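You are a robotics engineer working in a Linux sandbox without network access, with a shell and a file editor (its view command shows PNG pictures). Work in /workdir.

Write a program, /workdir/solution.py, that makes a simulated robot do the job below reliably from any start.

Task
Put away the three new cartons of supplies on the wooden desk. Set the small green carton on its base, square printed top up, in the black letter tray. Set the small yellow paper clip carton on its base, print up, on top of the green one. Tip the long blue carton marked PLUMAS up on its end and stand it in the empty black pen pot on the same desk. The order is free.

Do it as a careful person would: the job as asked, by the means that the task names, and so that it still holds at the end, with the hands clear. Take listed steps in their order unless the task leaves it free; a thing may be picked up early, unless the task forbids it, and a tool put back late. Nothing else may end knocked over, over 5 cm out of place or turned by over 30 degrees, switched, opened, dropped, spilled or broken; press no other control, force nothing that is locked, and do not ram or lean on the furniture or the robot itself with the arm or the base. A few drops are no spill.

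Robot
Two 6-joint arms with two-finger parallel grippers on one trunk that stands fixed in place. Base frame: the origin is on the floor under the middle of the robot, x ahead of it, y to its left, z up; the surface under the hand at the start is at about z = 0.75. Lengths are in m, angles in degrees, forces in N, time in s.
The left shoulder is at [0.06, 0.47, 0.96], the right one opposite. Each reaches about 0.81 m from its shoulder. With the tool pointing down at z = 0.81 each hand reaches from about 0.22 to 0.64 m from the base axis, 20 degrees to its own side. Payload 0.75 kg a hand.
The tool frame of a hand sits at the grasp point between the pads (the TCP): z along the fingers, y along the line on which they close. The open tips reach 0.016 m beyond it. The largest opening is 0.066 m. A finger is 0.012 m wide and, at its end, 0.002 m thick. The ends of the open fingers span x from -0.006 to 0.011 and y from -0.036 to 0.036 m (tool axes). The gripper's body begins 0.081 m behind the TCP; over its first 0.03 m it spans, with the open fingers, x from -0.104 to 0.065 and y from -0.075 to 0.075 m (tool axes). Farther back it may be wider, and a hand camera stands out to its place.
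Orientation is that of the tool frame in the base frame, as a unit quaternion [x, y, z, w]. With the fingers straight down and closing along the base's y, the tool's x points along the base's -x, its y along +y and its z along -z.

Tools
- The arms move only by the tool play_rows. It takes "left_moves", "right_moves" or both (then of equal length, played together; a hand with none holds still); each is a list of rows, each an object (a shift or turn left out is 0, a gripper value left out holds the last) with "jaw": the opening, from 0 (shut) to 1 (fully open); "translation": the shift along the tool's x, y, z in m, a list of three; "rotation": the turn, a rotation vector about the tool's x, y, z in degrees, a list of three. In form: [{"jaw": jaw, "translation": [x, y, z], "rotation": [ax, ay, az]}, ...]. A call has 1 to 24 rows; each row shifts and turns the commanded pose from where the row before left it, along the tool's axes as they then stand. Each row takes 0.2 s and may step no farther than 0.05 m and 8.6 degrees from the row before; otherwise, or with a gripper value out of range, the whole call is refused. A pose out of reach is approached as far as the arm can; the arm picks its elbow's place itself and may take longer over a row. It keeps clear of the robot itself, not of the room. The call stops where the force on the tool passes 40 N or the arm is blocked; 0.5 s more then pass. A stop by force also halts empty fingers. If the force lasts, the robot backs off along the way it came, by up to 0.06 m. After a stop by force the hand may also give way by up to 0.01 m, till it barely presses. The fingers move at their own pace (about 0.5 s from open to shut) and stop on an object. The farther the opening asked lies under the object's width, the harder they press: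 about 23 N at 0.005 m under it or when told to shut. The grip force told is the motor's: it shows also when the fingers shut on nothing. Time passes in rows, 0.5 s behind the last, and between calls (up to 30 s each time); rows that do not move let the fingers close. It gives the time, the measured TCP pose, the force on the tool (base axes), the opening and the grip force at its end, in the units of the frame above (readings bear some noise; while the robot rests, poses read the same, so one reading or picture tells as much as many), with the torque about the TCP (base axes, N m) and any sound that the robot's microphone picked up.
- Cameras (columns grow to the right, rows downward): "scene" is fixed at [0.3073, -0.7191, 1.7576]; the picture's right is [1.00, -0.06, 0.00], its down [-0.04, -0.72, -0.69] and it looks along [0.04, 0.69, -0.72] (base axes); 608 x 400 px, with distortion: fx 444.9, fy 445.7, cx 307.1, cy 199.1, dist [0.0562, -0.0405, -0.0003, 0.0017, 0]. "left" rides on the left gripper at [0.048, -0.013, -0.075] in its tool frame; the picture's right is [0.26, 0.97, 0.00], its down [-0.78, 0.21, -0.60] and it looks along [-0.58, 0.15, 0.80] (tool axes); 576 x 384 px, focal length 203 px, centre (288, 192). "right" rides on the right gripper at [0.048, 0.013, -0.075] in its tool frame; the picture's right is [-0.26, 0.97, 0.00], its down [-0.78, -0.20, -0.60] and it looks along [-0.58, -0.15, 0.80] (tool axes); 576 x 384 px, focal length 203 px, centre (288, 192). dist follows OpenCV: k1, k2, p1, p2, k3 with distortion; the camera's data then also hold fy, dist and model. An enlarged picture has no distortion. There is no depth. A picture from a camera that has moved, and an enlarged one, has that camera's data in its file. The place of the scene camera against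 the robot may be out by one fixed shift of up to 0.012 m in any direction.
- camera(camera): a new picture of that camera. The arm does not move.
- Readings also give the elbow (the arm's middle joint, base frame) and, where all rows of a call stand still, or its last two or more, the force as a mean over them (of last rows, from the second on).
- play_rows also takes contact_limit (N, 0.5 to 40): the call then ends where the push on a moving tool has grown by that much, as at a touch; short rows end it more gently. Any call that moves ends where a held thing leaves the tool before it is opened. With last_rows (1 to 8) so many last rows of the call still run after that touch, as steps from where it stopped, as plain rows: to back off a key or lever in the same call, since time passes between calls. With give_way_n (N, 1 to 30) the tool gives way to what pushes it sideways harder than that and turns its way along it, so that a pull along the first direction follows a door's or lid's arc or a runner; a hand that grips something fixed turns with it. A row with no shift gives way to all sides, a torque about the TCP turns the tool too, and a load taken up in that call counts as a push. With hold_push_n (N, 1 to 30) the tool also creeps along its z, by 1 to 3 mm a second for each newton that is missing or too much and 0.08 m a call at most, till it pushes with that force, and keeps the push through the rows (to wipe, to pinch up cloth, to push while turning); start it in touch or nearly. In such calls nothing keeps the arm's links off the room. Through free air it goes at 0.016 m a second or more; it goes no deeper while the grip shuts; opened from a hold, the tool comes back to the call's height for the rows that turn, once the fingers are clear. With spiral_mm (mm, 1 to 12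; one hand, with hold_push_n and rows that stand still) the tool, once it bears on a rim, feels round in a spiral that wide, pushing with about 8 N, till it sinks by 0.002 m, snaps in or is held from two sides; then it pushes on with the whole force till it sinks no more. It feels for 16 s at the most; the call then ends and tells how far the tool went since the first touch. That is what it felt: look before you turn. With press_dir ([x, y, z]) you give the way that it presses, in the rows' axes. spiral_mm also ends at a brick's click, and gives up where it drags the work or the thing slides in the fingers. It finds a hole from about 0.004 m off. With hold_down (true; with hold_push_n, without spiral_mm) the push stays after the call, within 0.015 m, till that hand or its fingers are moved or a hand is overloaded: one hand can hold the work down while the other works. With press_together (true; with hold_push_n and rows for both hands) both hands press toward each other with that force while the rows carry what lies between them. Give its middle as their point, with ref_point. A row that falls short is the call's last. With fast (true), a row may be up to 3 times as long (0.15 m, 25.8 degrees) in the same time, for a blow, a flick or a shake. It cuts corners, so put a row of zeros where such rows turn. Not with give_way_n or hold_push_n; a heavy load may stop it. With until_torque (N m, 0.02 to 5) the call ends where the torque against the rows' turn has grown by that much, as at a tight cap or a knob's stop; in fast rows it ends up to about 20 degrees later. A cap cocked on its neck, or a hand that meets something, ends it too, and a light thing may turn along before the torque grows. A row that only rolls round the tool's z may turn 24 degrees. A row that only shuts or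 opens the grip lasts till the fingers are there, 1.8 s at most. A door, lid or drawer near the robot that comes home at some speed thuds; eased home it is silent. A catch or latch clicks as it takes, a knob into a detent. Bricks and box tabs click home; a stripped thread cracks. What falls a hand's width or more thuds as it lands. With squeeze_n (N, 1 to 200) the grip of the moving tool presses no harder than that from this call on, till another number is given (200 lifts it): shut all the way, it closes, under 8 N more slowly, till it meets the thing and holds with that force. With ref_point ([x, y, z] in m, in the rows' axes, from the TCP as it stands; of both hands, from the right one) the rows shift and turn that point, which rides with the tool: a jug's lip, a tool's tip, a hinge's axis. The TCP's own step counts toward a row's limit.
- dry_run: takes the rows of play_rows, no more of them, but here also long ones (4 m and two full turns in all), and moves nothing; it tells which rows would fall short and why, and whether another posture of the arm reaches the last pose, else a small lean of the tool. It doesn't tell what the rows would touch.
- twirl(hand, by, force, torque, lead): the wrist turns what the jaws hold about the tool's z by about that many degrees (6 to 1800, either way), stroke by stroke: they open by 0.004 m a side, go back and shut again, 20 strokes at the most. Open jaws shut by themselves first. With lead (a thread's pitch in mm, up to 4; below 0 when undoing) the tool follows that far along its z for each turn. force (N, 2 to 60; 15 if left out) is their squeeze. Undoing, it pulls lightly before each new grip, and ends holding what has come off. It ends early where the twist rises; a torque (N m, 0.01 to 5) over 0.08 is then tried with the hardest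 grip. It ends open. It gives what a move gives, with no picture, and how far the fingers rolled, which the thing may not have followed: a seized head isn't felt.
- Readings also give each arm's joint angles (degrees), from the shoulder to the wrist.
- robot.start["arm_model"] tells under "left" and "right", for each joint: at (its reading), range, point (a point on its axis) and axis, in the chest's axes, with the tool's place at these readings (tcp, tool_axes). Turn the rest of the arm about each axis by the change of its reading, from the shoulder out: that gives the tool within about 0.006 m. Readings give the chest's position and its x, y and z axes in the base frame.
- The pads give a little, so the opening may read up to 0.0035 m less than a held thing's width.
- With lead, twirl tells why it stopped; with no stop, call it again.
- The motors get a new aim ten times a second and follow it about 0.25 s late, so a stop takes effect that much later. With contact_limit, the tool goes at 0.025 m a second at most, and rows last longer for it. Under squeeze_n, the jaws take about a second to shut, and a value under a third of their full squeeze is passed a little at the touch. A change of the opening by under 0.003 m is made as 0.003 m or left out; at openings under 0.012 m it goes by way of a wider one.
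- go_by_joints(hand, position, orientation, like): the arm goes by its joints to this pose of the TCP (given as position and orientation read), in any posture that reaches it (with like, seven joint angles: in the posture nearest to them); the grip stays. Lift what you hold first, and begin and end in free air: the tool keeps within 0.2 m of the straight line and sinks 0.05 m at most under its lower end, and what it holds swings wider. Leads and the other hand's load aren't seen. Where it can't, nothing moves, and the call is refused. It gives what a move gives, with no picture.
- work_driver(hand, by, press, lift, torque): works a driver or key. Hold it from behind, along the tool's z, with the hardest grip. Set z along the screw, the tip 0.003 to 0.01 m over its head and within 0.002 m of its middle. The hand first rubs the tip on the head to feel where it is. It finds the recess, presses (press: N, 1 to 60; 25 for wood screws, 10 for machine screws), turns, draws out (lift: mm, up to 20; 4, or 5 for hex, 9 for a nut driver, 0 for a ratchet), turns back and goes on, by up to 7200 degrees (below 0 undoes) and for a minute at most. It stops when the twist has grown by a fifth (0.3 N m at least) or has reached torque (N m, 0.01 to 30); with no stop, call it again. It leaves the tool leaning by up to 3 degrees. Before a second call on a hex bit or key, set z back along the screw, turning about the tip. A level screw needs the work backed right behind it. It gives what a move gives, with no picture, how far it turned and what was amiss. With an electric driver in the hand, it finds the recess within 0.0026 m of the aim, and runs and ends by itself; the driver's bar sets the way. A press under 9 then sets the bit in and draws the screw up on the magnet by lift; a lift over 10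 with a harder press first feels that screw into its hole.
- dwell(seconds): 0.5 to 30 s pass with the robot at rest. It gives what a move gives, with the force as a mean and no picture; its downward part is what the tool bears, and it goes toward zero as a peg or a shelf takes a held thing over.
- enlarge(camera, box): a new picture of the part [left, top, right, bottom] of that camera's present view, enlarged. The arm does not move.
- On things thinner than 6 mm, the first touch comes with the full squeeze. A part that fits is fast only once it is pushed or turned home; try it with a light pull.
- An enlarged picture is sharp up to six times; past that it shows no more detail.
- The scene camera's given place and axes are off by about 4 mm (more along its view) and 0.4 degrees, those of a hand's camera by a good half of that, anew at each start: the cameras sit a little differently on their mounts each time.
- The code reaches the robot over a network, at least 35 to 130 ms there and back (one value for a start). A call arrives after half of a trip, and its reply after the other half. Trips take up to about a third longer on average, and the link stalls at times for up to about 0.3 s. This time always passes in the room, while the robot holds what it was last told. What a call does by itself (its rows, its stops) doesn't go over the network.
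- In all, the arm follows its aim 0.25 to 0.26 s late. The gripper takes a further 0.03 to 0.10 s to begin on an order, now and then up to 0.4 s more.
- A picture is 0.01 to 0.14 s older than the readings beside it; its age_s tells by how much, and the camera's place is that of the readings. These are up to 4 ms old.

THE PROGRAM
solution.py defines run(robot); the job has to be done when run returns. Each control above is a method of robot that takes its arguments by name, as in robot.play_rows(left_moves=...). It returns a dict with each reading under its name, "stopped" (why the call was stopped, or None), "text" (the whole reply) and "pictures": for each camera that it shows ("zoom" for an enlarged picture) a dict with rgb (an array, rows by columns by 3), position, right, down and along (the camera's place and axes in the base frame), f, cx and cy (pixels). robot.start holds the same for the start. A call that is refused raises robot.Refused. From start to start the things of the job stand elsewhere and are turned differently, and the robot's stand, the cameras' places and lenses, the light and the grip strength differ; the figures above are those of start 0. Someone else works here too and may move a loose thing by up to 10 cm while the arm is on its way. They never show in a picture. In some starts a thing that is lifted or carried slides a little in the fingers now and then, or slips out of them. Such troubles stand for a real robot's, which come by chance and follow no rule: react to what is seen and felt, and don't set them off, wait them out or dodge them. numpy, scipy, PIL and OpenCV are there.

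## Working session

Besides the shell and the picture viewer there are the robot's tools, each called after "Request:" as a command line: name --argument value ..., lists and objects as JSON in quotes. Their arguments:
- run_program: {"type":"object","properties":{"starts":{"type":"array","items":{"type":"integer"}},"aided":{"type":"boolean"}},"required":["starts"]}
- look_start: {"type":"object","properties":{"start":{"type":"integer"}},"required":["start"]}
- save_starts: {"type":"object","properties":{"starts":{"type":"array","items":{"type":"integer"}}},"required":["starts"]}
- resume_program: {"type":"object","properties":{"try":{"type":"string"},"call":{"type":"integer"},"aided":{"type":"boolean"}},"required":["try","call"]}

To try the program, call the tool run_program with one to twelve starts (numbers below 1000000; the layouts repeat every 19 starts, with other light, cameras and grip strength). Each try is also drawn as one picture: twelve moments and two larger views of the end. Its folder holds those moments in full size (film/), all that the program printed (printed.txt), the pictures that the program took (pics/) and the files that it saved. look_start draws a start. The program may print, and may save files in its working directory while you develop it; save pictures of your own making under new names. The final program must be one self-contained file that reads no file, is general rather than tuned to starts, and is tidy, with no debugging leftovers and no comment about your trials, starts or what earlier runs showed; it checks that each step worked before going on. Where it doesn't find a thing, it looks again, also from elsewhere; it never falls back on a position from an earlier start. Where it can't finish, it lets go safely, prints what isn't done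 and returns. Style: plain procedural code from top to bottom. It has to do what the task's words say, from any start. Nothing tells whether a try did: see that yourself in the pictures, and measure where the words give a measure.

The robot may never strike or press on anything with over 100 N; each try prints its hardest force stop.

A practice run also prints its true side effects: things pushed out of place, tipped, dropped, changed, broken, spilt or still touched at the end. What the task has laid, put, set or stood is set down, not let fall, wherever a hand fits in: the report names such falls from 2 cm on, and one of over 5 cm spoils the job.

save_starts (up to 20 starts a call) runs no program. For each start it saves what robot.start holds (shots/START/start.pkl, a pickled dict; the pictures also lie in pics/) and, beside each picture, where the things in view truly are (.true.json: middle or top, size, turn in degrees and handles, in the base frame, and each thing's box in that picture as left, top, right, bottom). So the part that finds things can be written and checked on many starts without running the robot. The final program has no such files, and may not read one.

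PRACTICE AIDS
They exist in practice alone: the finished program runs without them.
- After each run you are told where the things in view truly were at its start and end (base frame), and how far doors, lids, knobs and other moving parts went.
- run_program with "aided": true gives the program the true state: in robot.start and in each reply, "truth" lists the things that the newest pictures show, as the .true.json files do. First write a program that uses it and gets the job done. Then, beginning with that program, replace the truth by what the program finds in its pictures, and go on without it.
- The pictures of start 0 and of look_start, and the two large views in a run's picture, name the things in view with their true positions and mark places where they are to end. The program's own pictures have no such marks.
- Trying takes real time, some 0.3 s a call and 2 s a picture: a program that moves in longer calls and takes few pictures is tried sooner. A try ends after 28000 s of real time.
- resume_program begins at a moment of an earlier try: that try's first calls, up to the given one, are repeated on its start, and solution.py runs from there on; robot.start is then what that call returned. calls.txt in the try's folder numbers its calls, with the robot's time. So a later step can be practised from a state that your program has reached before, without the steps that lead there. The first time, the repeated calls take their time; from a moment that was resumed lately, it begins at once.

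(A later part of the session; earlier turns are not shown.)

Request:
run_program --starts '[312,313,314,315,316,317,318,319,320,321,322,323]'

```text
start 312: the program ran to its end; ended at 235 s after 144 calls; force stops 0; side effects: none; picture: runs/025_start312/film.png
truly, at the start (base frame, m): eyelet box middle [0.457, 0.053, 0.77], turned 58.0 degrees; letter tray middle [0.678, 0.267, 0.782], turned -143.0 degrees; paper clip box middle [0.353, -0.071, 0.763], turned 169.0 degrees; pen box middle [0.176, 0.718, 0.762], turned 13.0 degrees; pen pot middle [0.336, 0.833, 0.799], turned -165.0 degrees; notepad middle [0.185, 0.356, 0.754], turned 29.0 degrees; handset middle [0.351, 0.571, 0.816], turned -61.0 degrees; desk phone zero key middle [0.368, 0.468, 0.788], slid to -0.0 (shut 0.0, open 0.002); desk phone nine key middle [0.394, 0.46, 0.794], slid to -0.0 (shut 0.0, open 0.002); desk phone middle [0.388, 0.519, 0.793], turned -61.0 degrees; computer mouse middle [-0.05, 0.614, 0.769], turned -57.0 degrees
truly, at the end (base frame, m): eyelet box middle [0.675, 0.295, 0.774], turned 156.0 degrees; letter tray middle [0.678, 0.267, 0.783], turned -143.0 degrees; paper clip box middle [0.677, 0.296, 0.807], turned 157.0 degrees; pen box middle [0.336, 0.84, 0.831], turned -50.0 degrees; pen pot middle [0.336, 0.833, 0.799], turned -165.0 degrees; handset middle [0.351, 0.571, 0.816], turned -61.0 degrees; desk phone zero key middle [0.368, 0.468, 0.788], slid to -0.0 (shut 0.0, open 0.002); desk phone nine key middle [0.394, 0.46, 0.794], slid to -0.0 (shut 0.0, open 0.002); desk phone middle [0.388, 0.519, 0.793], turned -61.0 degrees; notepad middle [0.185, 0.356, 0.754], turned 29.0 degrees
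truly, parts that move: desk phone zero key slides from 0 (shut) to 2 (open) mm: -0 at the start, -0 to -0 on the way, -0 at the end; desk phone nine key slides from 0 (shut) to 2 (open) mm: -0 at the start, -0 to -0 on the way, -0 at the end; top desk pedestal drawer slides from 0 (shut) to 405 (open) mm: 0 at the start, 0 to 0 on the way, 0 at the end; middle desk pedestal drawer slides from 0 (shut) to 405 (open) mm: 0 at the start, 0 to 0 on the way, 0 at the end

start 313: the program ran to its end; ended at 252 s after 146 calls; force stops 0; side effects: none; picture: runs/025_start313/film.png
truly, at the start (base frame, m): eyelet box middle [0.318, -0.256, 0.77], turned 31.0 degrees; letter tray middle [0.618, -0.28, 0.782], turned -109.0 degrees; paper clip box middle [0.236, -0.363, 0.763], turned -54.0 degrees; pen box middle [0.593, 0.299, 0.762], turned -65.0 degrees; pen pot middle [0.802, 0.371, 0.799], turned -16.0 degrees; notepad middle [0.34, 0.09, 0.754], turned -10.0 degrees; desk phone zero key middle [0.552, 0.064, 0.788], slid to -0.0 (shut 0.0, open 0.002); desk phone nine key middle [0.568, 0.041, 0.794], slid to -0.0 (shut 0.0, open 0.002); handset middle [0.604, 0.156, 0.816], turned -99.0 degrees; desk phone middle [0.6, 0.092, 0.793], turned -100.0 degrees; computer mouse middle [0.318, 0.44, 0.769], turned -98.0 degrees
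truly, at the end (base frame, m): eyelet box middle [0.668, -0.291, 0.774], turned 72.0 degrees; letter tray middle [0.618, -0.28, 0.783], turned -109.0 degrees; paper clip box middle [0.669, -0.294, 0.807], turned 162.0 degrees; pen box middle [0.802, 0.372, 0.831], turned -168.0 degrees; pen pot middle [0.802, 0.371, 0.799], turned -16.0 degrees; computer mouse middle [0.318, 0.44, 0.769], turned -98.0 degrees
truly, parts that move: desk phone zero key slides from 0 (shut) to 2 (open) mm: -0 at the start, -0 to -0 on the way, -0 at the end; desk phone nine key slides from 0 (shut) to 2 (open) mm: -0 at the start, -0 to -0 on the way, -0 at the end

start 314: the program ran to its end; ended at 240 s after 142 calls; force stops 0; side effects: none; picture: runs/025_start314/film.png
truly, at the start (base frame, m): eyelet box middle [0.247, -0.293, 0.77], turned 53.0 degrees; letter tray middle [0.647, -0.466, 0.782], turned -75.0 degrees; paper clip box middle [0.353, -0.433, 0.763], turned 108.0 degrees; pen box middle [0.586, 0.285, 0.762], turned 113.0 degrees; pen pot middle [0.758, 0.243, 0.799], turned 105.0 degrees; notepad middle [0.412, 0.005, 0.754], turned -14.0 degrees
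truly, at the end (base frame, m): eyelet box middle [0.611, -0.453, 0.774], turned 121.0 degrees; letter tray middle [0.647, -0.466, 0.783], turned -75.0 degrees; paper clip box middle [0.613, -0.452, 0.807], turned 121.0 degrees; pen box middle [0.763, 0.245, 0.831], turned -78.0 degrees; pen pot middle [0.759, 0.243, 0.799], turned 105.0 degrees; print computer middle [0.515, 0.719, 0.931], turned -94.0 degrees; computer mouse middle [0.419, 0.355, 0.769], turned -102.0 degrees
truly, parts that move: print computer print key slides from 0 (shut) to 3 (open) mm: -0 at the start, -0 to -0 on the way, -0 at the end; desk phone nine key slides from 0 (shut) to 2 (open) mm: -0 at the start, -0 to -0 on the way, -0 at the end; desk phone zero key slides from 0 (shut) to 2 (open) mm: -0 at the start, -0 to -0 on the way, -0 at the end

start 315: the program ran to its end; ended at 248 s after 147 calls; force stops 0; side effects: none; picture: runs/025_start315/film.png
truly, at the start (base frame, m): eyelet box middle [0.382, -0.238, 0.77], turned 78.0 degrees; letter tray middle [0.678, -0.341, 0.782], turned 66.0 degrees; paper clip box middle [0.355, -0.45, 0.763], turned -130.0 degrees; pen box middle [0.456, 0.355, 0.762], turned 104.0 degrees; pen pot middle [0.664, 0.354, 0.799], turned -19.0 degrees; notepad middle [0.355, 0.018, 0.754], turned -7.0 degrees; desk phone zero key middle [0.568, 0.0, 0.788], slid to -0.0 (shut 0.0, open 0.002); desk phone nine key middle [0.585, -0.022, 0.794], slid to -0.0 (shut 0.0, open 0.002); handset middle [0.616, 0.094, 0.816], turned -97.0 degrees; computer mouse middle [0.319, 0.366, 0.769], turned -95.0 degrees
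truly, at the end (base frame, m): eyelet box middle [0.648, -0.348, 0.774], turned 34.0 degrees; letter tray middle [0.678, -0.341, 0.783], turned 66.0 degrees; paper clip box middle [0.647, -0.349, 0.807], turned 34.0 degrees; pen box middle [0.666, 0.354, 0.831], turned 122.0 degrees; pen pot middle [0.664, 0.354, 0.799], turned -19.0 degrees; computer mouse middle [0.319, 0.366, 0.769], turned -95.0 degrees; print computer middle [0.467, 0.779, 0.931], turned -87.0 degrees
truly, parts that move: desk phone zero key slides from 0 (shut) to 2 (open) mm: -0 at the start, -0 to -0 on the way, -0 at the end; desk phone nine key slides from 0 (shut) to 2 (open) mm: -0 at the start, -0 to -0 on the way, -0 at the end; print computer print key slides from 0 (shut) to 3 (open) mm: -0 at the start, -0 to -0 on the way, -0 at the end

start 316: the program ran to its end; ended at 298 s after 181 calls; force stops 0; side effects: none; picture: runs/025_start316/film.png
truly, at the start (base frame, m): eyelet box middle [0.299, 0.117, 0.77], turned 129.0 degrees; letter tray middle [0.728, 0.275, 0.782], turned 68.0 degrees; paper clip box middle [0.489, 0.023, 0.763], turned 92.0 degrees; pen box middle [0.073, 0.639, 0.762], turned -71.0 degrees; pen pot middle [0.108, 0.793, 0.799], turned -58.0 degrees; handset middle [0.301, 0.588, 0.816], turned -49.0 degrees; desk phone zero key middle [0.338, 0.49, 0.788], slid to -0.0 (shut 0.0, open 0.002); notepad middle [0.182, 0.343, 0.754], turned 41.0 degrees; desk phone nine key middle [0.366, 0.487, 0.794], slid to -0.0 (shut 0.0, open 0.002); desk phone middle [0.347, 0.544, 0.793], turned -49.0 degrees
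truly, at the end (base frame, m): eyelet box middle [0.664, 0.307, 0.774], turned -126.0 degrees; letter tray middle [0.728, 0.275, 0.783], turned 68.0 degrees; paper clip box middle [0.67, 0.307, 0.807], turned 145.0 degrees; pen box middle [0.109, 0.793, 0.831], turned 150.0 degrees; pen pot middle [0.108, 0.793, 0.799], turned -58.0 degrees; handset middle [0.301, 0.588, 0.816], turned -49.0 degrees; desk phone zero key middle [0.338, 0.49, 0.788], slid to -0.0 (shut 0.0, open 0.002); desk phone middle [0.347, 0.544, 0.793], turned -49.0 degrees; notepad middle [0.182, 0.343, 0.754], turned 41.0 degrees
truly, parts that move: desk phone zero key slides from 0 (shut) to 2 (open) mm: -0 at the start, -0 to -0 on the way, -0 at the end; desk phone nine key slides from 0 (shut) to 2 (open) mm: -0 at the start, -0 to -0 on the way, -0 at the end; top desk pedestal drawer slides from 0 (shut) to 405 (open) mm: 0 at the start, 0 to 0 on the way, 0 at the end; middle desk pedestal drawer slides from 0 (shut) to 405 (open) mm: 0 at the start, 0 to 0 on the way, 0 at the end; print computer print key slides from 0 (shut) to 3 (open) mm: -0 at the start, -0 to -0 on the way, -0 at the end
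Trouble: the left arm was stopped: stopped in row 6 (left hand): the held thing left the tool; the commanded pose is now the measured one.

start 317: the program ran to its end; ended at 423 s after 244 calls; force stops 0; side effects: none; picture: runs/025_start317/film.png
truly, at the start (base frame, m): eyelet box middle [0.339, -0.178, 0.77], turned 141.0 degrees; letter tray middle [0.678, -0.319, 0.782], turned -4.0 degrees; paper clip box middle [0.443, -0.314, 0.763], turned -81.0 degrees; pen box middle [0.565, 0.349, 0.762], turned 87.0 degrees; pen pot middle [0.769, 0.249, 0.799], turned -125.0 degrees; notepad middle [0.46, 0.06, 0.754], turned -11.0 degrees; desk phone zero key middle [0.672, 0.03, 0.788], slid to -0.0 (shut 0.0, open 0.002); computer mouse middle [0.445, 0.41, 0.769], turned -99.0 degrees; desk phone nine key middle [0.688, 0.007, 0.794], slid to -0.0 (shut 0.0, open 0.002); handset middle [0.726, 0.12, 0.816], turned -101.0 degrees
truly, at the end (base frame, m): eyelet box middle [0.666, -0.318, 0.774], turned -94.0 degrees; letter tray middle [0.678, -0.319, 0.783], turned -4.0 degrees; paper clip box middle [0.667, -0.32, 0.807], turned -4.0 degrees; pen box middle [0.771, 0.249, 0.831], turned 90.0 degrees; pen pot middle [0.769, 0.249, 0.799], turned -125.0 degrees
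truly, parts that move: desk phone zero key slides from 0 (shut) to 2 (open) mm: -0 at the start, -0 to -0 on the way, -0 at the end; desk phone nine key slides from 0 (shut) to 2 (open) mm: -0 at the start, -0 to -0 on the way, -0 at the end; print computer print key slides from 0 (shut) to 3 (open) mm: -0 at the start, -0 to -0 on the way, -0 at the end
Trouble: the right arm was stopped: stopped in row 7 (right hand): the held thing left the tool; the commanded pose is now the measured one.
Trouble: the right arm was stopped: stopped in row 8 (right hand): the held thing left the tool; the commanded pose is now the measured one.
Trouble: the left arm was stopped: stopped in row 8 (left hand): the held thing left the tool; the commanded pose is now the measured one.
Trouble: the left arm was stopped: stopped in row 10 (left hand): the held thing left the tool; the commanded pose is now the measured one.

start 318: the program ran to its end; ended at 258 s after 149 calls; force stops 0; side effects: none; picture: runs/025_start318/film.png
truly, at the start (base frame, m): eyelet box middle [0.467, -0.359, 0.77], turned 85.0 degrees; letter tray middle [0.731, -0.414, 0.782], turned 89.0 degrees; paper clip box middle [0.328, -0.332, 0.763], turned -34.0 degrees; pen box middle [0.603, 0.371, 0.762], turned 110.0 degrees; pen pot middle [0.742, 0.254, 0.799], turned -164.0 degrees; notepad middle [0.401, 0.022, 0.754], turned -7.0 degrees; desk phone zero key middle [0.614, 0.008, 0.788], slid to -0.0 (shut 0.0, open 0.002); computer mouse middle [0.36, 0.37, 0.769], turned -95.0 degrees; desk phone nine key middle [0.631, -0.014, 0.794], slid to -0.0 (shut 0.0, open 0.002)
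truly, at the end (base frame, m): eyelet box middle [0.66, -0.411, 0.774], turned 163.0 degrees; letter tray middle [0.731, -0.414, 0.783], turned 89.0 degrees; paper clip box middle [0.66, -0.413, 0.807], turned 164.0 degrees; pen box middle [0.747, 0.256, 0.831], turned -137.0 degrees; pen pot middle [0.744, 0.255, 0.799], turned -165.0 degrees; computer mouse middle [0.36, 0.37, 0.769], turned -95.0 degrees
truly, parts that move: desk phone zero key slides from 0 (shut) to 2 (open) mm: -0 at the start, -0 to -0 on the way, -0 at the end; desk phone nine key slides from 0 (shut) to 2 (open) mm: -0 at the start, -0 to -0 on the way, -0 at the end

start 319: the program ran to its end; ended at 233 s after 139 calls; force stops 0; side effects: none; picture: runs/025_start319/film.png
truly, at the start (base frame, m): eyelet box middle [0.265, -0.219, 0.77], turned 114.0 degrees; letter tray middle [0.635, -0.462, 0.782], turned 136.0 degrees; paper clip box middle [0.349, -0.486, 0.763], turned 101.0 degrees; pen box middle [0.573, 0.385, 0.762], turned 13.0 degrees; pen pot middle [0.73, 0.363, 0.799], turned 105.0 degrees; notepad middle [0.358, 0.038, 0.754], turned -13.0 degrees; desk phone zero key middle [0.569, 0.002, 0.788], slid to -0.0 (shut 0.0, open 0.002); handset middle [0.625, 0.09, 0.816], turned -102.0 degrees; desk phone nine key middle [0.583, -0.022, 0.794], slid to -0.0 (shut 0.0, open 0.002); desk phone middle [0.617, 0.026, 0.793], turned -103.0 degrees; computer mouse middle [0.354, 0.389, 0.769], turned -101.0 degrees
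truly, at the end (base frame, m): eyelet box middle [0.638, -0.439, 0.774], turned -135.0 degrees; letter tray middle [0.635, -0.462, 0.783], turned 136.0 degrees; paper clip box middle [0.64, -0.438, 0.807], turned 135.0 degrees; pen box middle [0.731, 0.362, 0.831], turned -56.0 degrees; pen pot middle [0.73, 0.363, 0.799], turned 105.0 degrees; computer mouse middle [0.354, 0.389, 0.769], turned -101.0 degrees; print computer middle [0.48, 0.754, 0.931], turned -93.0 degrees
truly, parts that move: desk phone zero key slides from 0 (shut) to 2 (open) mm: -0 at the start, -0 to -0 on the way, -0 at the end; desk phone nine key slides from 0 (shut) to 2 (open) mm: -0 at the start, -0 to -0 on the way, -0 at the end; print computer print key slides from 0 (shut) to 3 (open) mm: -0 at the start, -0 to -0 on the way, -0 at the end

start 320: the program ran to its end; ended at 288 s after 173 calls; force stops 0; side effects: none; picture: runs/025_start320/film.png
truly, at the start (base frame, m): eyelet box middle [0.272, -0.145, 0.77], turned -133.0 degrees; letter tray middle [0.64, -0.332, 0.782], turned 101.0 degrees; paper clip box middle [0.374, -0.381, 0.763], turned -30.0 degrees; pen box middle [0.504, 0.423, 0.762], turned -54.0 degrees; pen pot middle [0.763, 0.29, 0.799], turned 133.0 degrees; notepad middle [0.334, 0.094, 0.754], turned -15.0 degrees; desk phone zero key middle [0.543, 0.049, 0.788], slid to -0.0 (shut 0.0, open 0.002); desk phone nine key middle [0.557, 0.025, 0.794], slid to -0.0 (shut 0.0, open 0.002); handset middle [0.603, 0.136, 0.816], turned -105.0 degrees; desk phone middle [0.593, 0.073, 0.793], turned -105.0 degrees; computer mouse middle [0.343, 0.444, 0.769], turned -103.0 degrees
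truly, at the end (base frame, m): eyelet box middle [0.656, -0.334, 0.774], turned -20.0 degrees; letter tray middle [0.64, -0.332, 0.783], turned 101.0 degrees; paper clip box middle [0.661, -0.334, 0.807], turned 145.0 degrees; pen box middle [0.763, 0.292, 0.831], turned 142.0 degrees; pen pot middle [0.763, 0.29, 0.799], turned 133.0 degrees; computer mouse middle [0.343, 0.444, 0.769], turned -103.0 degrees
truly, parts that move: desk phone zero key slides from 0 (shut) to 2 (open) mm: -0 at the start, -0 to -0 on the way, -0 at the end; desk phone nine key slides from 0 (shut) to 2 (open) mm: -0 at the start, -0 to -0 on the way, -0 at the end; print computer print key slides from 0 (shut) to 3 (open) mm: -0 at the start, -0 to -0 on the way, -0 at the end
Trouble: the right arm was stopped: stopped in row 7 (right hand): the held thing left the tool; the commanded pose is now the measured one.

start 321: the program ran to its end; ended at 271 s after 149 calls; force stops 0; side effects: none; picture: runs/025_start321/film.png
truly, at the start (base frame, m): eyelet box middle [0.46, 0.191, 0.77], turned 43.0 degrees; letter tray middle [0.771, 0.348, 0.782], turned 32.0 degrees; paper clip box middle [0.401, 0.104, 0.763], turned 180.0 degrees; pen box middle [0.075, 0.704, 0.762], turned -31.0 degrees; pen pot middle [0.25, 0.874, 0.799], turned 175.0 degrees; notepad middle [0.196, 0.367, 0.754], turned 40.0 degrees; desk phone zero key middle [0.354, 0.511, 0.788], slid to -0.0 (shut 0.0, open 0.002); handset middle [0.319, 0.609, 0.816], turned -50.0 degrees; desk phone nine key middle [0.382, 0.507, 0.794], slid to -0.0 (shut 0.0, open 0.002); desk phone middle [0.365, 0.564, 0.793], turned -50.0 degrees; computer mouse middle [-0.082, 0.569, 0.769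], turned -48.0 degrees
truly, at the end (base frame, m): eyelet box middle [0.701, 0.391, 0.774], turned -147.0 degrees; letter tray middle [0.771, 0.348, 0.783], turned 32.0 degrees; paper clip box middle [0.703, 0.393, 0.807], turned -162.0 degrees; pen box middle [0.252, 0.877, 0.831], turned 138.0 degrees; pen pot middle [0.25, 0.875, 0.799], turned 175.0 degrees; handset middle [0.319, 0.609, 0.816], turned -50.0 degrees; desk phone zero key middle [0.354, 0.511, 0.788], slid to -0.0 (shut 0.0, open 0.002); desk phone nine key middle [0.382, 0.507, 0.794], slid to -0.0 (shut 0.0, open 0.002); desk phone middle [0.365, 0.564, 0.793], turned -50.0 degrees; notepad middle [0.196, 0.367, 0.754], turned 40.0 degrees
truly, parts that move: desk phone zero key slides from 0 (shut) to 2 (open) mm: -0 at the start, -0 to -0 on the way, -0 at the end; desk phone nine key slides from 0 (shut) to 2 (open) mm: -0 at the start, -0 to -0 on the way, -0 at the end; top desk pedestal drawer slides from 0 (shut) to 405 (open) mm: 0 at the start, 0 to 0 on the way, 0 at the end; middle desk pedestal drawer slides from 0 (shut) to 405 (open) mm: 0 at the start, 0 to 0 on the way, 0 at the end

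start 322: the program ran to its end; ended at 338 s after 217 calls; force stops 0; side effects: none; picture: runs/025_start322/film.png
truly, at the start (base frame, m): eyelet box middle [0.287, -0.168, 0.77], turned -47.0 degrees; letter tray middle [0.707, -0.253, 0.782], turned -6.0 degrees; paper clip box middle [0.267, -0.337, 0.763], turned 30.0 degrees; pen box middle [0.524, 0.475, 0.762], turned -120.0 degrees; pen pot middle [0.806, 0.457, 0.799], turned -122.0 degrees; notepad middle [0.374, 0.152, 0.754], turned -10.0 degrees; desk phone nine key middle [0.601, 0.102, 0.794], slid to -0.0 (shut 0.0, open 0.002); desk phone zero key middle [0.586, 0.125, 0.788], slid to -0.0 (shut 0.0, open 0.002)
truly, at the end (base frame, m): eyelet box middle [0.653, -0.325, 0.774], turned 86.0 degrees; letter tray middle [0.707, -0.253, 0.783], turned -6.0 degrees; paper clip box middle [0.656, -0.327, 0.807], turned 176.0 degrees; pen box middle [0.808, 0.458, 0.831], turned 89.0 degrees; pen pot middle [0.806, 0.457, 0.799], turned -122.0 degrees; computer mouse middle [0.353, 0.502, 0.769], turned -98.0 degrees
truly, parts that move: desk phone nine key slides from 0 (shut) to 2 (open) mm: -0 at the start, -0 to -0 on the way, -0 at the end; desk phone zero key slides from 0 (shut) to 2 (open) mm: -0 at the start, -0 to -0 on the way, -0 at the end; print computer print key slides from 0 (shut) to 3 (open) mm: -0 at the start, -0 to -0 on the way, -0 at the end
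Trouble: the right arm was stopped: stopped in row 10 (right hand): the held thing left the tool; the commanded pose is now the measured one.
Trouble: the left arm was stopped: stopped in row 8 (left hand): the held thing left the tool; the commanded pose is now the measured one.

start 323: the program ran to its end; ended at 251 s after 149 calls; force stops 0; side effects: none; picture: runs/025_start323/film.png
truly, at the start (base frame, m): eyelet box middle [0.231, -0.086, 0.77], turned 67.0 degrees; letter tray middle [0.649, -0.272, 0.782], turned -13.0 degrees; paper clip box middle [0.356, -0.248, 0.763], turned -1.0 degrees; pen box middle [0.379, 0.377, 0.762], turned 9.0 degrees; pen pot middle [0.652, 0.409, 0.799], turned 12.0 degrees; notepad middle [0.34, 0.132, 0.754], turned -13.0 degrees; desk phone zero key middle [0.55, 0.094, 0.788], slid to -0.0 (shut 0.0, open 0.002); desk phone nine key middle [0.564, 0.07, 0.794], slid to -0.0 (shut 0.0, open 0.002); handset middle [0.607, 0.182, 0.816], turned -103.0 degrees; desk phone middle [0.599, 0.119, 0.793], turned -103.0 degrees; computer mouse middle [0.338, 0.483, 0.769], turned -101.0 degrees
truly, at the end (base frame, m): eyelet box middle [0.628, -0.303, 0.774], turned -44.0 degrees; letter tray middle [0.649, -0.272, 0.783], turned -13.0 degrees; paper clip box middle [0.633, -0.306, 0.807], turned -134.0 degrees; pen box middle [0.656, 0.412, 0.831], turned 39.0 degrees; pen pot middle [0.653, 0.409, 0.799], turned 12.0 degrees; computer mouse middle [0.338, 0.483, 0.769], turned -101.0 degrees
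truly, parts that move: desk phone zero key slides from 0 (shut) to 2 (open) mm: -0 at the start, -0 to -0 on the way, -0 at the end; desk phone nine key slides from 0 (shut) to 2 (open) mm: -0 at the start, -0 to -0 on the way, -0 at the end; print computer print key slides from 0 (shut) to 3 (open) mm: -0 at the start, -0 to -0 on the way, -0 at the end
```

Request:
run_program --starts '[324,325,326,327,328,329,330]'

```text
start 324: the program ran to its end; ended at 238 s after 140 calls; force stops 0; side effects: none; picture: runs/026_start324/film.png
truly, at the start (base frame, m): eyelet box middle [0.302, -0.283, 0.77], turned -70.0 degrees; letter tray middle [0.698, -0.33, 0.782], turned 89.0 degrees; paper clip box middle [0.251, -0.515, 0.763], turned 148.0 degrees; pen box middle [0.591, 0.169, 0.762], turned 73.0 degrees; pen pot middle [0.752, 0.212, 0.799], turned -179.0 degrees; notepad middle [0.365, -0.052, 0.754], turned -13.0 degrees; computer mouse middle [0.363, 0.299, 0.769], turned -101.0 degrees; desk phone zero key middle [0.576, -0.089, 0.788], slid to -0.0 (shut 0.0, open 0.002); handset middle [0.633, -0.001, 0.816], turned -103.0 degrees; desk phone nine key middle [0.59, -0.113, 0.794], slid to -0.0 (shut 0.0, open 0.002)
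truly, at the end (base frame, m): eyelet box middle [0.669, -0.327, 0.774], turned -153.0 degrees; letter tray middle [0.698, -0.33, 0.783], turned 89.0 degrees; paper clip box middle [0.67, -0.326, 0.807], turned 27.0 degrees; pen box middle [0.752, 0.211, 0.831], turned -151.0 degrees; pen pot middle [0.752, 0.212, 0.799], turned -179.0 degrees; computer mouse middle [0.363, 0.299, 0.769], turned -101.0 degrees
truly, parts that move: desk phone zero key slides from 0 (shut) to 2 (open) mm: -0 at the start, -0 to -0 on the way, -0 at the end; desk phone nine key slides from 0 (shut) to 2 (open) mm: -0 at the start, -0 to -0 on the way, -0 at the end; print computer print key slides from 0 (shut) to 3 (open) mm: -0 at the start, -0 to -0 on the way, -0 at the end

start 325: the program ran to its end; ended at 259 s after 161 calls; force stops 0; side effects: none; picture: runs/026_start325/film.png
truly, at the start (base frame, m): eyelet box middle [0.383, -0.117, 0.77], turned 15.0 degrees; letter tray middle [0.695, -0.296, 0.782], turned 45.0 degrees; paper clip box middle [0.323, -0.283, 0.763], turned -47.0 degrees; pen box middle [0.421, 0.407, 0.762], turned 175.0 degrees; pen pot middle [0.741, 0.468, 0.799], turned 62.0 degrees; notepad middle [0.398, 0.172, 0.754], turned -9.0 degrees; desk phone zero key middle [0.611, 0.148, 0.788], slid to -0.0 (shut 0.0, open 0.002); desk phone nine key middle [0.627, 0.126, 0.794], slid to -0.0 (shut 0.0, open 0.002); handset middle [0.661, 0.24, 0.816], turned -99.0 degrees; desk phone middle [0.658, 0.176, 0.793], turned -99.0 degrees
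truly, at the end (base frame, m): eyelet box middle [0.662, -0.279, 0.774], turned -17.0 degrees; letter tray middle [0.695, -0.296, 0.783], turned 45.0 degrees; paper clip box middle [0.664, -0.278, 0.807], turned -16.0 degrees; pen box middle [0.741, 0.468, 0.831], turned 104.0 degrees; pen pot middle [0.741, 0.468, 0.799], turned 62.0 degrees; computer mouse middle [0.372, 0.522, 0.769], turned -97.0 degrees
truly, parts that move: desk phone zero key slides from 0 (shut) to 2 (open) mm: -0 at the start, -0 to -0 on the way, -0 at the end; desk phone nine key slides from 0 (shut) to 2 (open) mm: -0 at the start, -0 to -0 on the way, -0 at the end; print computer print key slides from 0 (shut) to 3 (open) mm: -0 at the start, -0 to -0 on the way, -0 at the end
Trouble: the right arm was stopped: stopped in row 10 (right hand): the held thing left the tool; the commanded pose is now the measured one.

start 326: the program ran to its end; ended at 326 s after 194 calls; force stops 0; side effects: none; picture: runs/026_start326/film.png
truly, at the start (base frame, m): eyelet box middle [0.273, -0.182, 0.77], turned 13.0 degrees; letter tray middle [0.57, -0.353, 0.782], turned 106.0 degrees; paper clip box middle [0.282, -0.398, 0.763], turned 155.0 degrees; pen box middle [0.557, 0.402, 0.762], turned 9.0 degrees; pen pot middle [0.711, 0.407, 0.799], turned 166.0 degrees; notepad middle [0.342, 0.086, 0.754], turned -14.0 degrees; desk phone zero key middle [0.553, 0.046, 0.788], slid to -0.0 (shut 0.0, open 0.002); desk phone nine key middle [0.566, 0.022, 0.794], slid to -0.0 (shut 0.0, open 0.002); handset middle [0.61, 0.133, 0.816], turned -103.0 degrees; desk phone middle [0.602, 0.07, 0.793], turned -104.0 degrees; computer mouse middle [0.344, 0.436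, 0.769], turned -102.0 degrees
truly, at the end (base frame, m): eyelet box middle [0.563, -0.358, 0.774], turned -15.0 degrees; letter tray middle [0.57, -0.353, 0.783], turned 106.0 degrees; paper clip box middle [0.564, -0.356, 0.807], turned 167.0 degrees; pen box middle [0.708, 0.405, 0.831], turned -77.0 degrees; pen pot middle [0.711, 0.407, 0.799], turned 166.0 degrees; computer mouse middle [0.344, 0.436, 0.769], turned -102.0 degrees; print computer middle [0.531, 0.743, 0.931], turned -94.0 degrees
truly, parts that move: desk phone zero key slides from 0 (shut) to 2 (open) mm: -0 at the start, -0 to -0 on the way, -0 at the end; desk phone nine key slides from 0 (shut) to 2 (open) mm: -0 at the start, -0 to -0 on the way, -0 at the end; print computer print key slides from 0 (shut) to 3 (open) mm: -0 at the start, -0 to -0 on the way, -0 at the end; print computer power switch turns from 0 (shut) to 50 (open) degrees: -0 at the start, -0 to -0 on the way, -0 at the end
Trouble: the right arm was stopped: stopped in row 10 (right hand): the held thing left the tool; the commanded pose is now the measured one.
Trouble: the right arm was stopped: stopped in row 9 (right hand): the held thing left the tool; the commanded pose is now the measured one.

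start 327: the program ran to its end; ended at 237 s after 139 calls; force stops 0; side effects: none; picture: runs/026_start327/film.png
truly, at the start (base frame, m): eyelet box middle [0.475, -0.285, 0.77], turned -178.0 degrees; letter tray middle [0.733, -0.331, 0.782], turned -123.0 degrees; paper clip box middle [0.37, -0.352, 0.763], turned 70.0 degrees; pen box middle [0.592, 0.356, 0.762], turned -100.0 degrees; pen pot middle [0.707, 0.313, 0.799], turned -105.0 degrees; notepad middle [0.445, 0.099, 0.754], turned -11.0 degrees; desk phone zero key middle [0.657, 0.068, 0.788], slid to -0.0 (shut 0.0, open 0.002); desk phone nine key middle [0.672, 0.045, 0.794], slid to -0.0 (shut 0.0, open 0.002); handset middle [0.711, 0.159, 0.816], turned -101.0 degrees
truly, at the end (base frame, m): eyelet box middle [0.663, -0.306, 0.774], turned -109.0 degrees; letter tray middle [0.733, -0.331, 0.783], turned -123.0 degrees; paper clip box middle [0.665, -0.303, 0.807], turned 162.0 degrees; pen box middle [0.708, 0.312, 0.831], turned 107.0 degrees; pen pot middle [0.707, 0.313, 0.799], turned -105.0 degrees; computer mouse middle [0.43, 0.449, 0.769], turned -99.0 degrees
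truly, parts that move: desk phone zero key slides from 0 (shut) to 2 (open) mm: -0 at the start, -0 to -0 on the way, -0 at the end; desk phone nine key slides from 0 (shut) to 2 (open) mm: -0 at the start, -0 to -0 on the way, -0 at the end

start 328: the program ran to its end; ended at 292 s after 184 calls; force stops 0; side effects: none; picture: runs/026_start328/film.png
truly, at the start (base frame, m): eyelet box middle [0.33, -0.126, 0.77], turned -95.0 degrees; letter tray middle [0.67, -0.274, 0.782], turned 64.0 degrees; paper clip box middle [0.4, -0.366, 0.763], turned -57.0 degrees; pen box middle [0.551, 0.415, 0.762], turned -11.0 degrees; pen pot middle [0.697, 0.353, 0.799], turned -176.0 degrees; notepad middle [0.335, 0.154, 0.754], turned -5.0 degrees; desk phone zero key middle [0.549, 0.146, 0.788], slid to -0.0 (shut 0.0, open 0.002); desk phone nine key middle [0.566, 0.125, 0.794], slid to -0.0 (shut 0.0, open 0.002); handset middle [0.592, 0.242, 0.816], turned -95.0 degrees
truly, at the end (base frame, m): eyelet box middle [0.602, -0.261, 0.774], turned 156.0 degrees; letter tray middle [0.67, -0.274, 0.783], turned 64.0 degrees; paper clip box middle [0.602, -0.266, 0.807], turned -114.0 degrees; pen box middle [0.697, 0.353, 0.831], turned 26.0 degrees; pen pot middle [0.697, 0.353, 0.799], turned -176.0 degrees; computer mouse middle [0.283, 0.501, 0.769], turned -93.0 degrees
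truly, parts that move: desk phone zero key slides from 0 (shut) to 2 (open) mm: -0 at the start, -0 to -0 on the way, -0 at the end; desk phone nine key slides from 0 (shut) to 2 (open) mm: -0 at the start, -0 to -0 on the way, -0 at the end; print computer print key slides from 0 (shut) to 3 (open) mm: -0 at the start, -0 to -0 on the way, -0 at the end
Trouble: the right arm was stopped: stopped in row 7 (right hand): the held thing left the tool; the commanded pose is now the measured one.
Trouble: the right arm was stopped: stopped in row 7 (right hand): the held thing left the tool; the commanded pose is now the measured one.

start 329: the program ran to its end; ended at 238 s after 139 calls; force stops 0; side effects: none; picture: runs/026_start329/film.png
truly, at the start (base frame, m): eyelet box middle [0.26, -0.245, 0.77], turned 136.0 degrees; letter tray middle [0.685, -0.287, 0.782], turned 137.0 degrees; paper clip box middle [0.352, -0.286, 0.763], turned 82.0 degrees; pen box middle [0.562, 0.331, 0.762], turned 156.0 degrees; pen pot middle [0.738, 0.349, 0.799], turned 134.0 degrees; notepad middle [0.339, 0.144, 0.754], turned -10.0 degrees; desk phone zero key middle [0.551, 0.116, 0.788], slid to -0.0 (shut 0.0, open 0.002); desk phone nine key middle [0.566, 0.093, 0.794], slid to -0.0 (shut 0.0, open 0.002); handset middle [0.603, 0.207, 0.816], turned -100.0 degrees; desk phone middle [0.599, 0.143, 0.793], turned -100.0 degrees
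truly, at the end (base frame, m): eyelet box middle [0.68, -0.267, 0.774], turned 46.0 degrees; letter tray middle [0.685, -0.287, 0.783], turned 137.0 degrees; paper clip box middle [0.682, -0.268, 0.807], turned 47.0 degrees; pen box middle [0.739, 0.348, 0.831], turned 155.0 degrees; pen pot middle [0.738, 0.349, 0.799], turned 134.0 degrees; computer mouse middle [0.32, 0.494, 0.769], turned -98.0 degrees
truly, parts that move: desk phone zero key slides from 0 (shut) to 2 (open) mm: -0 at the start, -0 to -0 on the way, -0 at the end; desk phone nine key slides from 0 (shut) to 2 (open) mm: -0 at the start, -0 to -0 on the way, -0 at the end

start 330: the program ran to its end; ended at 235 s after 141 calls; force stops 0; side effects: none; picture: runs/026_start330/film.png
truly, at the start (base frame, m): eyelet box middle [0.337, -0.124, 0.77], turned -157.0 degrees; letter tray middle [0.656, -0.307, 0.782], turned -121.0 degrees; paper clip box middle [0.36, -0.215, 0.763], turned 72.0 degrees; pen box middle [0.39, 0.39, 0.762], turned 159.0 degrees; pen pot middle [0.769, 0.37, 0.799], turned 9.0 degrees; notepad middle [0.35, 0.149, 0.754], turned -6.0 degrees; desk phone zero key middle [0.564, 0.136, 0.788], slid to -0.0 (shut 0.0, open 0.002); desk phone nine key middle [0.581, 0.115, 0.794], slid to -0.0 (shut 0.0, open 0.002); handset middle [0.61, 0.231, 0.816], turned -96.0 degrees
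truly, at the end (base frame, m): eyelet box middle [0.657, -0.326, 0.774], turned 165.0 degrees; letter tray middle [0.656, -0.307, 0.783], turned -121.0 degrees; paper clip box middle [0.657, -0.327, 0.807], turned 166.0 degrees; pen box middle [0.771, 0.369, 0.831], turned -157.0 degrees; pen pot middle [0.769, 0.37, 0.799], turned 9.0 degrees; computer mouse middle [0.306, 0.497, 0.769], turned -94.0 degrees
truly, parts that move: desk phone zero key slides from 0 (shut) to 2 (open) mm: -0 at the start, -0 to -0 on the way, -0 at the end; desk phone nine key slides from 0 (shut) to 2 (open) mm: -0 at the start, -0 to -0 on the way, -0 at the end
```

```bash
cd /workdir/runs/025_start317 && ls pics | tail -4; awk '{print substr($4,1,1)}' calls.txt | tr -d '\n'; echo; cat pics/$(ls pics | grep json | tail -1) | tr -d ' \n' | cut -c1-200
```

```text
272_left.json
272_left.png
279_right.json
279_right.png
ppgppgcccppcccppccceeeeeppcpcpcppcpcpcpcpcpcpcpppppgppccceppcpcpcpcpcpppppgppccceppcpcpcpcpcpcppcpcccpcppppppcccpppppcpcpcpcpcpcpcpcpcppppppcppppcpcppcppecppcpcpcpcpcppppppgppccceppcpcpcpcpcpppppgppccceeppcpcpcpcpcpcppeppppcpcpcpppppppcpppppcpp
{"position":[0.53,-0.3396,0.9555],"right":[0.005,0.9998,0.022],"down":[0.8138,-0.0169,0.5809],"along":[0.5812,0.015,-0.8137],"f":202.6,"cx":288.0,"cy":192.0,"age_s":0.016}
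```

```bash
cd /workdir; ls; cmp solution.py dev/final_v3.py && echo same; wc solution.py; ls -d runs/025_* runs/026_*; for d in runs/025_* runs/026_*; do echo $d $(ls $d/pics/*.png | tail -3 | xargs -n1 basename); done
```

```text
dev
m.png
m1.png
pics
runs
shots
solution.py
start0
tab.py
same
 1870 10909 93935 solution.py
runs/025_start312
runs/025_start313
runs/025_start314
runs/025_start315
runs/025_start316
runs/025_start317
runs/025_start318
runs/025_start319
runs/025_start320
runs/025_start321
runs/025_start322
runs/025_start323
runs/026_start324
runs/026_start325
runs/026_start326
runs/026_start327
runs/026_start328
runs/026_start329
runs/026_start330
runs/025_start312 151_left.png 161_left.png 167_left.png
runs/025_start313 157_left.png 166_left.png 172_right.png
runs/025_start314 152_left.png 161_left.png 167_right.png
runs/025_start315 157_left.png 167_left.png 173_right.png
runs/025_start316 192_left.png 202_left.png 209_left.png
runs/025_start317 263_left.png 272_left.png 279_right.png
runs/025_start318 162_left.png 171_left.png 177_right.png
runs/025_start319 146_left.png 155_left.png 163_right.png
runs/025_start320 185_left.png 194_left.png 200_right.png
runs/025_start321 158_left.png 167_left.png 173_left.png
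runs/025_start322 233_left.png 243_left.png 249_right.png
runs/025_start323 157_left.png 167_left.png 173_right.png
runs/026_start324 147_left.png 156_left.png 165_right.png
runs/026_start325 172_left.png 181_left.png 187_right.png
runs/026_start326 207_left.png 216_left.png 222_right.png
runs/026_start327 148_left.png 157_left.png 163_right.png
runs/026_start328 198_left.png 206_left.png 212_right.png
runs/026_start329 147_left.png 156_left.png 164_right.png
runs/026_start330 148_left.png 158_left.png 164_right.png
```

```bash
cd /workdir; cat > /tmp/mont.py <<'E'
import glob, cv2, numpy as np
ims=[]
for d in sorted(glob.glob('runs/025_*')+glob.glob('runs/026_*')):
    f=sorted(glob.glob(d+'/pics/*.png'))[-1]
    im=cv2.imread(f)
    im=cv2.resize(im,(384,256))
    cv2.putText(im,d[-3:],(5,20),0,0.7,(0,0,255),2)
    ims.append(im)
while len(ims)%5: ims.append(np.zeros_like(ims[0]))
cv2.imwrite('/tmp/final_yellow.png',np.vstack([np.hstack(ims[i:i+5]) for i in range(0,len(ims),5)]))
E
python3 /tmp/mont.py; head -60 runs/025_start312/calls.txt; ls runs/025_start312 runs/025_start312/pics/*.png; cat runs/025_start312/printed.txt
```

```text
1 3.0 s play_rows
2 5.4 s play_rows
3 6.2 s go_by_joints
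4 9.4 s play_rows
5 12.9 s play_rows
6 13.7 s go_by_joints
7 13.8 s camera
8 13.9 s camera
9 14.0 s camera
10 18.5 s play_rows
11 23.0 s play_rows
12 23.1 s camera
13 23.2 s camera
14 23.3 s camera
15 27.8 s play_rows
16 27.9 s camera
17 28.0 s camera
18 30.7 s play_rows
19 30.8 s camera
20 30.9 s camera
21 36.3 s play_rows
22 39.7 s play_rows
23 43.0 s play_rows
24 43.1 s camera
25 43.4 s camera
26 43.5 s camera
27 45.5 s enlarge
28 45.7 s enlarge
29 45.9 s enlarge
30 46.1 s enlarge
31 52.3 s play_rows
32 55.7 s play_rows
33 55.9 s camera
34 58.6 s play_rows
35 60.8 s play_rows
36 60.9 s camera
37 66.1 s play_rows
38 66.2 s camera
39 73.8 s play_rows
40 73.9 s camera
41 75.6 s play_rows
42 75.7 s camera
43 77.2 s play_rows
44 77.3 s camera
45 78.8 s play_rows
46 78.9 s camera
47 80.4 s play_rows
48 80.5 s camera
49 83.2 s play_rows
50 83.3 s camera
51 88.6 s play_rows
52 88.8 s camera
53 88.9 s camera
54 89.0 s camera
55 91.9 s play_rows
56 92.0 s camera
57 93.7 s play_rows
58 94.9 s play_rows
59 96.1 s play_rows
60 97.3 s play_rows
runs/025_start312/pics/000_left.png
runs/025_start312/pics/000_right.png
runs/025_start312/pics/000_scene.png
runs/025_start312/pics/009_scene.png
runs/025_start312/pics/010_left.png
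runs/025_start312/pics/011_right.png
runs/025_start312/pics/015_scene.png
runs/025_start312/pics/016_left.png
runs/025_start312/pics/017_right.png
runs/025_start312/pics/019_scene.png
runs/025_start312/pics/020_left.png
runs/025_start312/pics/022_scene.png
runs/025_start312/pics/023_left.png
runs/025_start312/pics/029_scene.png
runs/025_start312/pics/030_left.png
runs/025_start312/pics/031_right.png
runs/025_start312/pics/032_zoom.png
runs/025_start312/pics/033_zoom.png
runs/025_start312/pics/034_zoom.png
runs/025_start312/pics/035_zoom.png
runs/025_start312/pics/039_left.png
runs/025_start312/pics/043_left.png
runs/025_start312/pics/046_left.png
runs/025_start312/pics/049_left.png
runs/025_start312/pics/051_left.png
runs/025_start312/pics/053_left.png
runs/025_start312/pics/055_left.png
runs/025_start312/pics/058_left.png
runs/025_start312/pics/060_left.png
runs/025_start312/pics/063_left.png
runs/025_start312/pics/064_left.png
runs/025_start312/pics/065_scene.png
runs/025_start312/pics/067_left.png
runs/025_start312/pics/077_left.png
runs/025_start312/pics/078_left.png
runs/025_start312/pics/079_scene.png
runs/025_start312/pics/086_left.png
runs/025_start312/pics/087_zoom.png
runs/025_start312/pics/089_left.png
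runs/025_start312/pics/091_left.png
runs/025_start312/pics/094_left.png
runs/025_start312/pics/096_left.png
runs/025_start312/pics/098_left.png
runs/025_start312/pics/100_left.png
runs/025_start312/pics/103_left.png
runs/025_start312/pics/105_left.png
runs/025_start312/pics/107_left.png
runs/025_start312/pics/116_left.png
runs/025_start312/pics/123_zoom.png
runs/025_start312/pics/124_left.png
runs/025_start312/pics/126_left.png
runs/025_start312/pics/129_left.png
runs/025_start312/pics/131_left.png
runs/025_start312/pics/133_left.png
runs/025_start312/pics/135_left.png
runs/025_start312/pics/137_left.png
runs/025_start312/pics/140_zoom.png
runs/025_start312/pics/143_left.png
runs/025_start312/pics/147_left.png
runs/025_start312/pics/149_left.png
runs/025_start312/pics/151_left.png
runs/025_start312/pics/161_left.png
runs/025_start312/pics/167_left.png

runs/025_start312:
calls.txt
film
film.png
pics
printed.txt
solution.py
```

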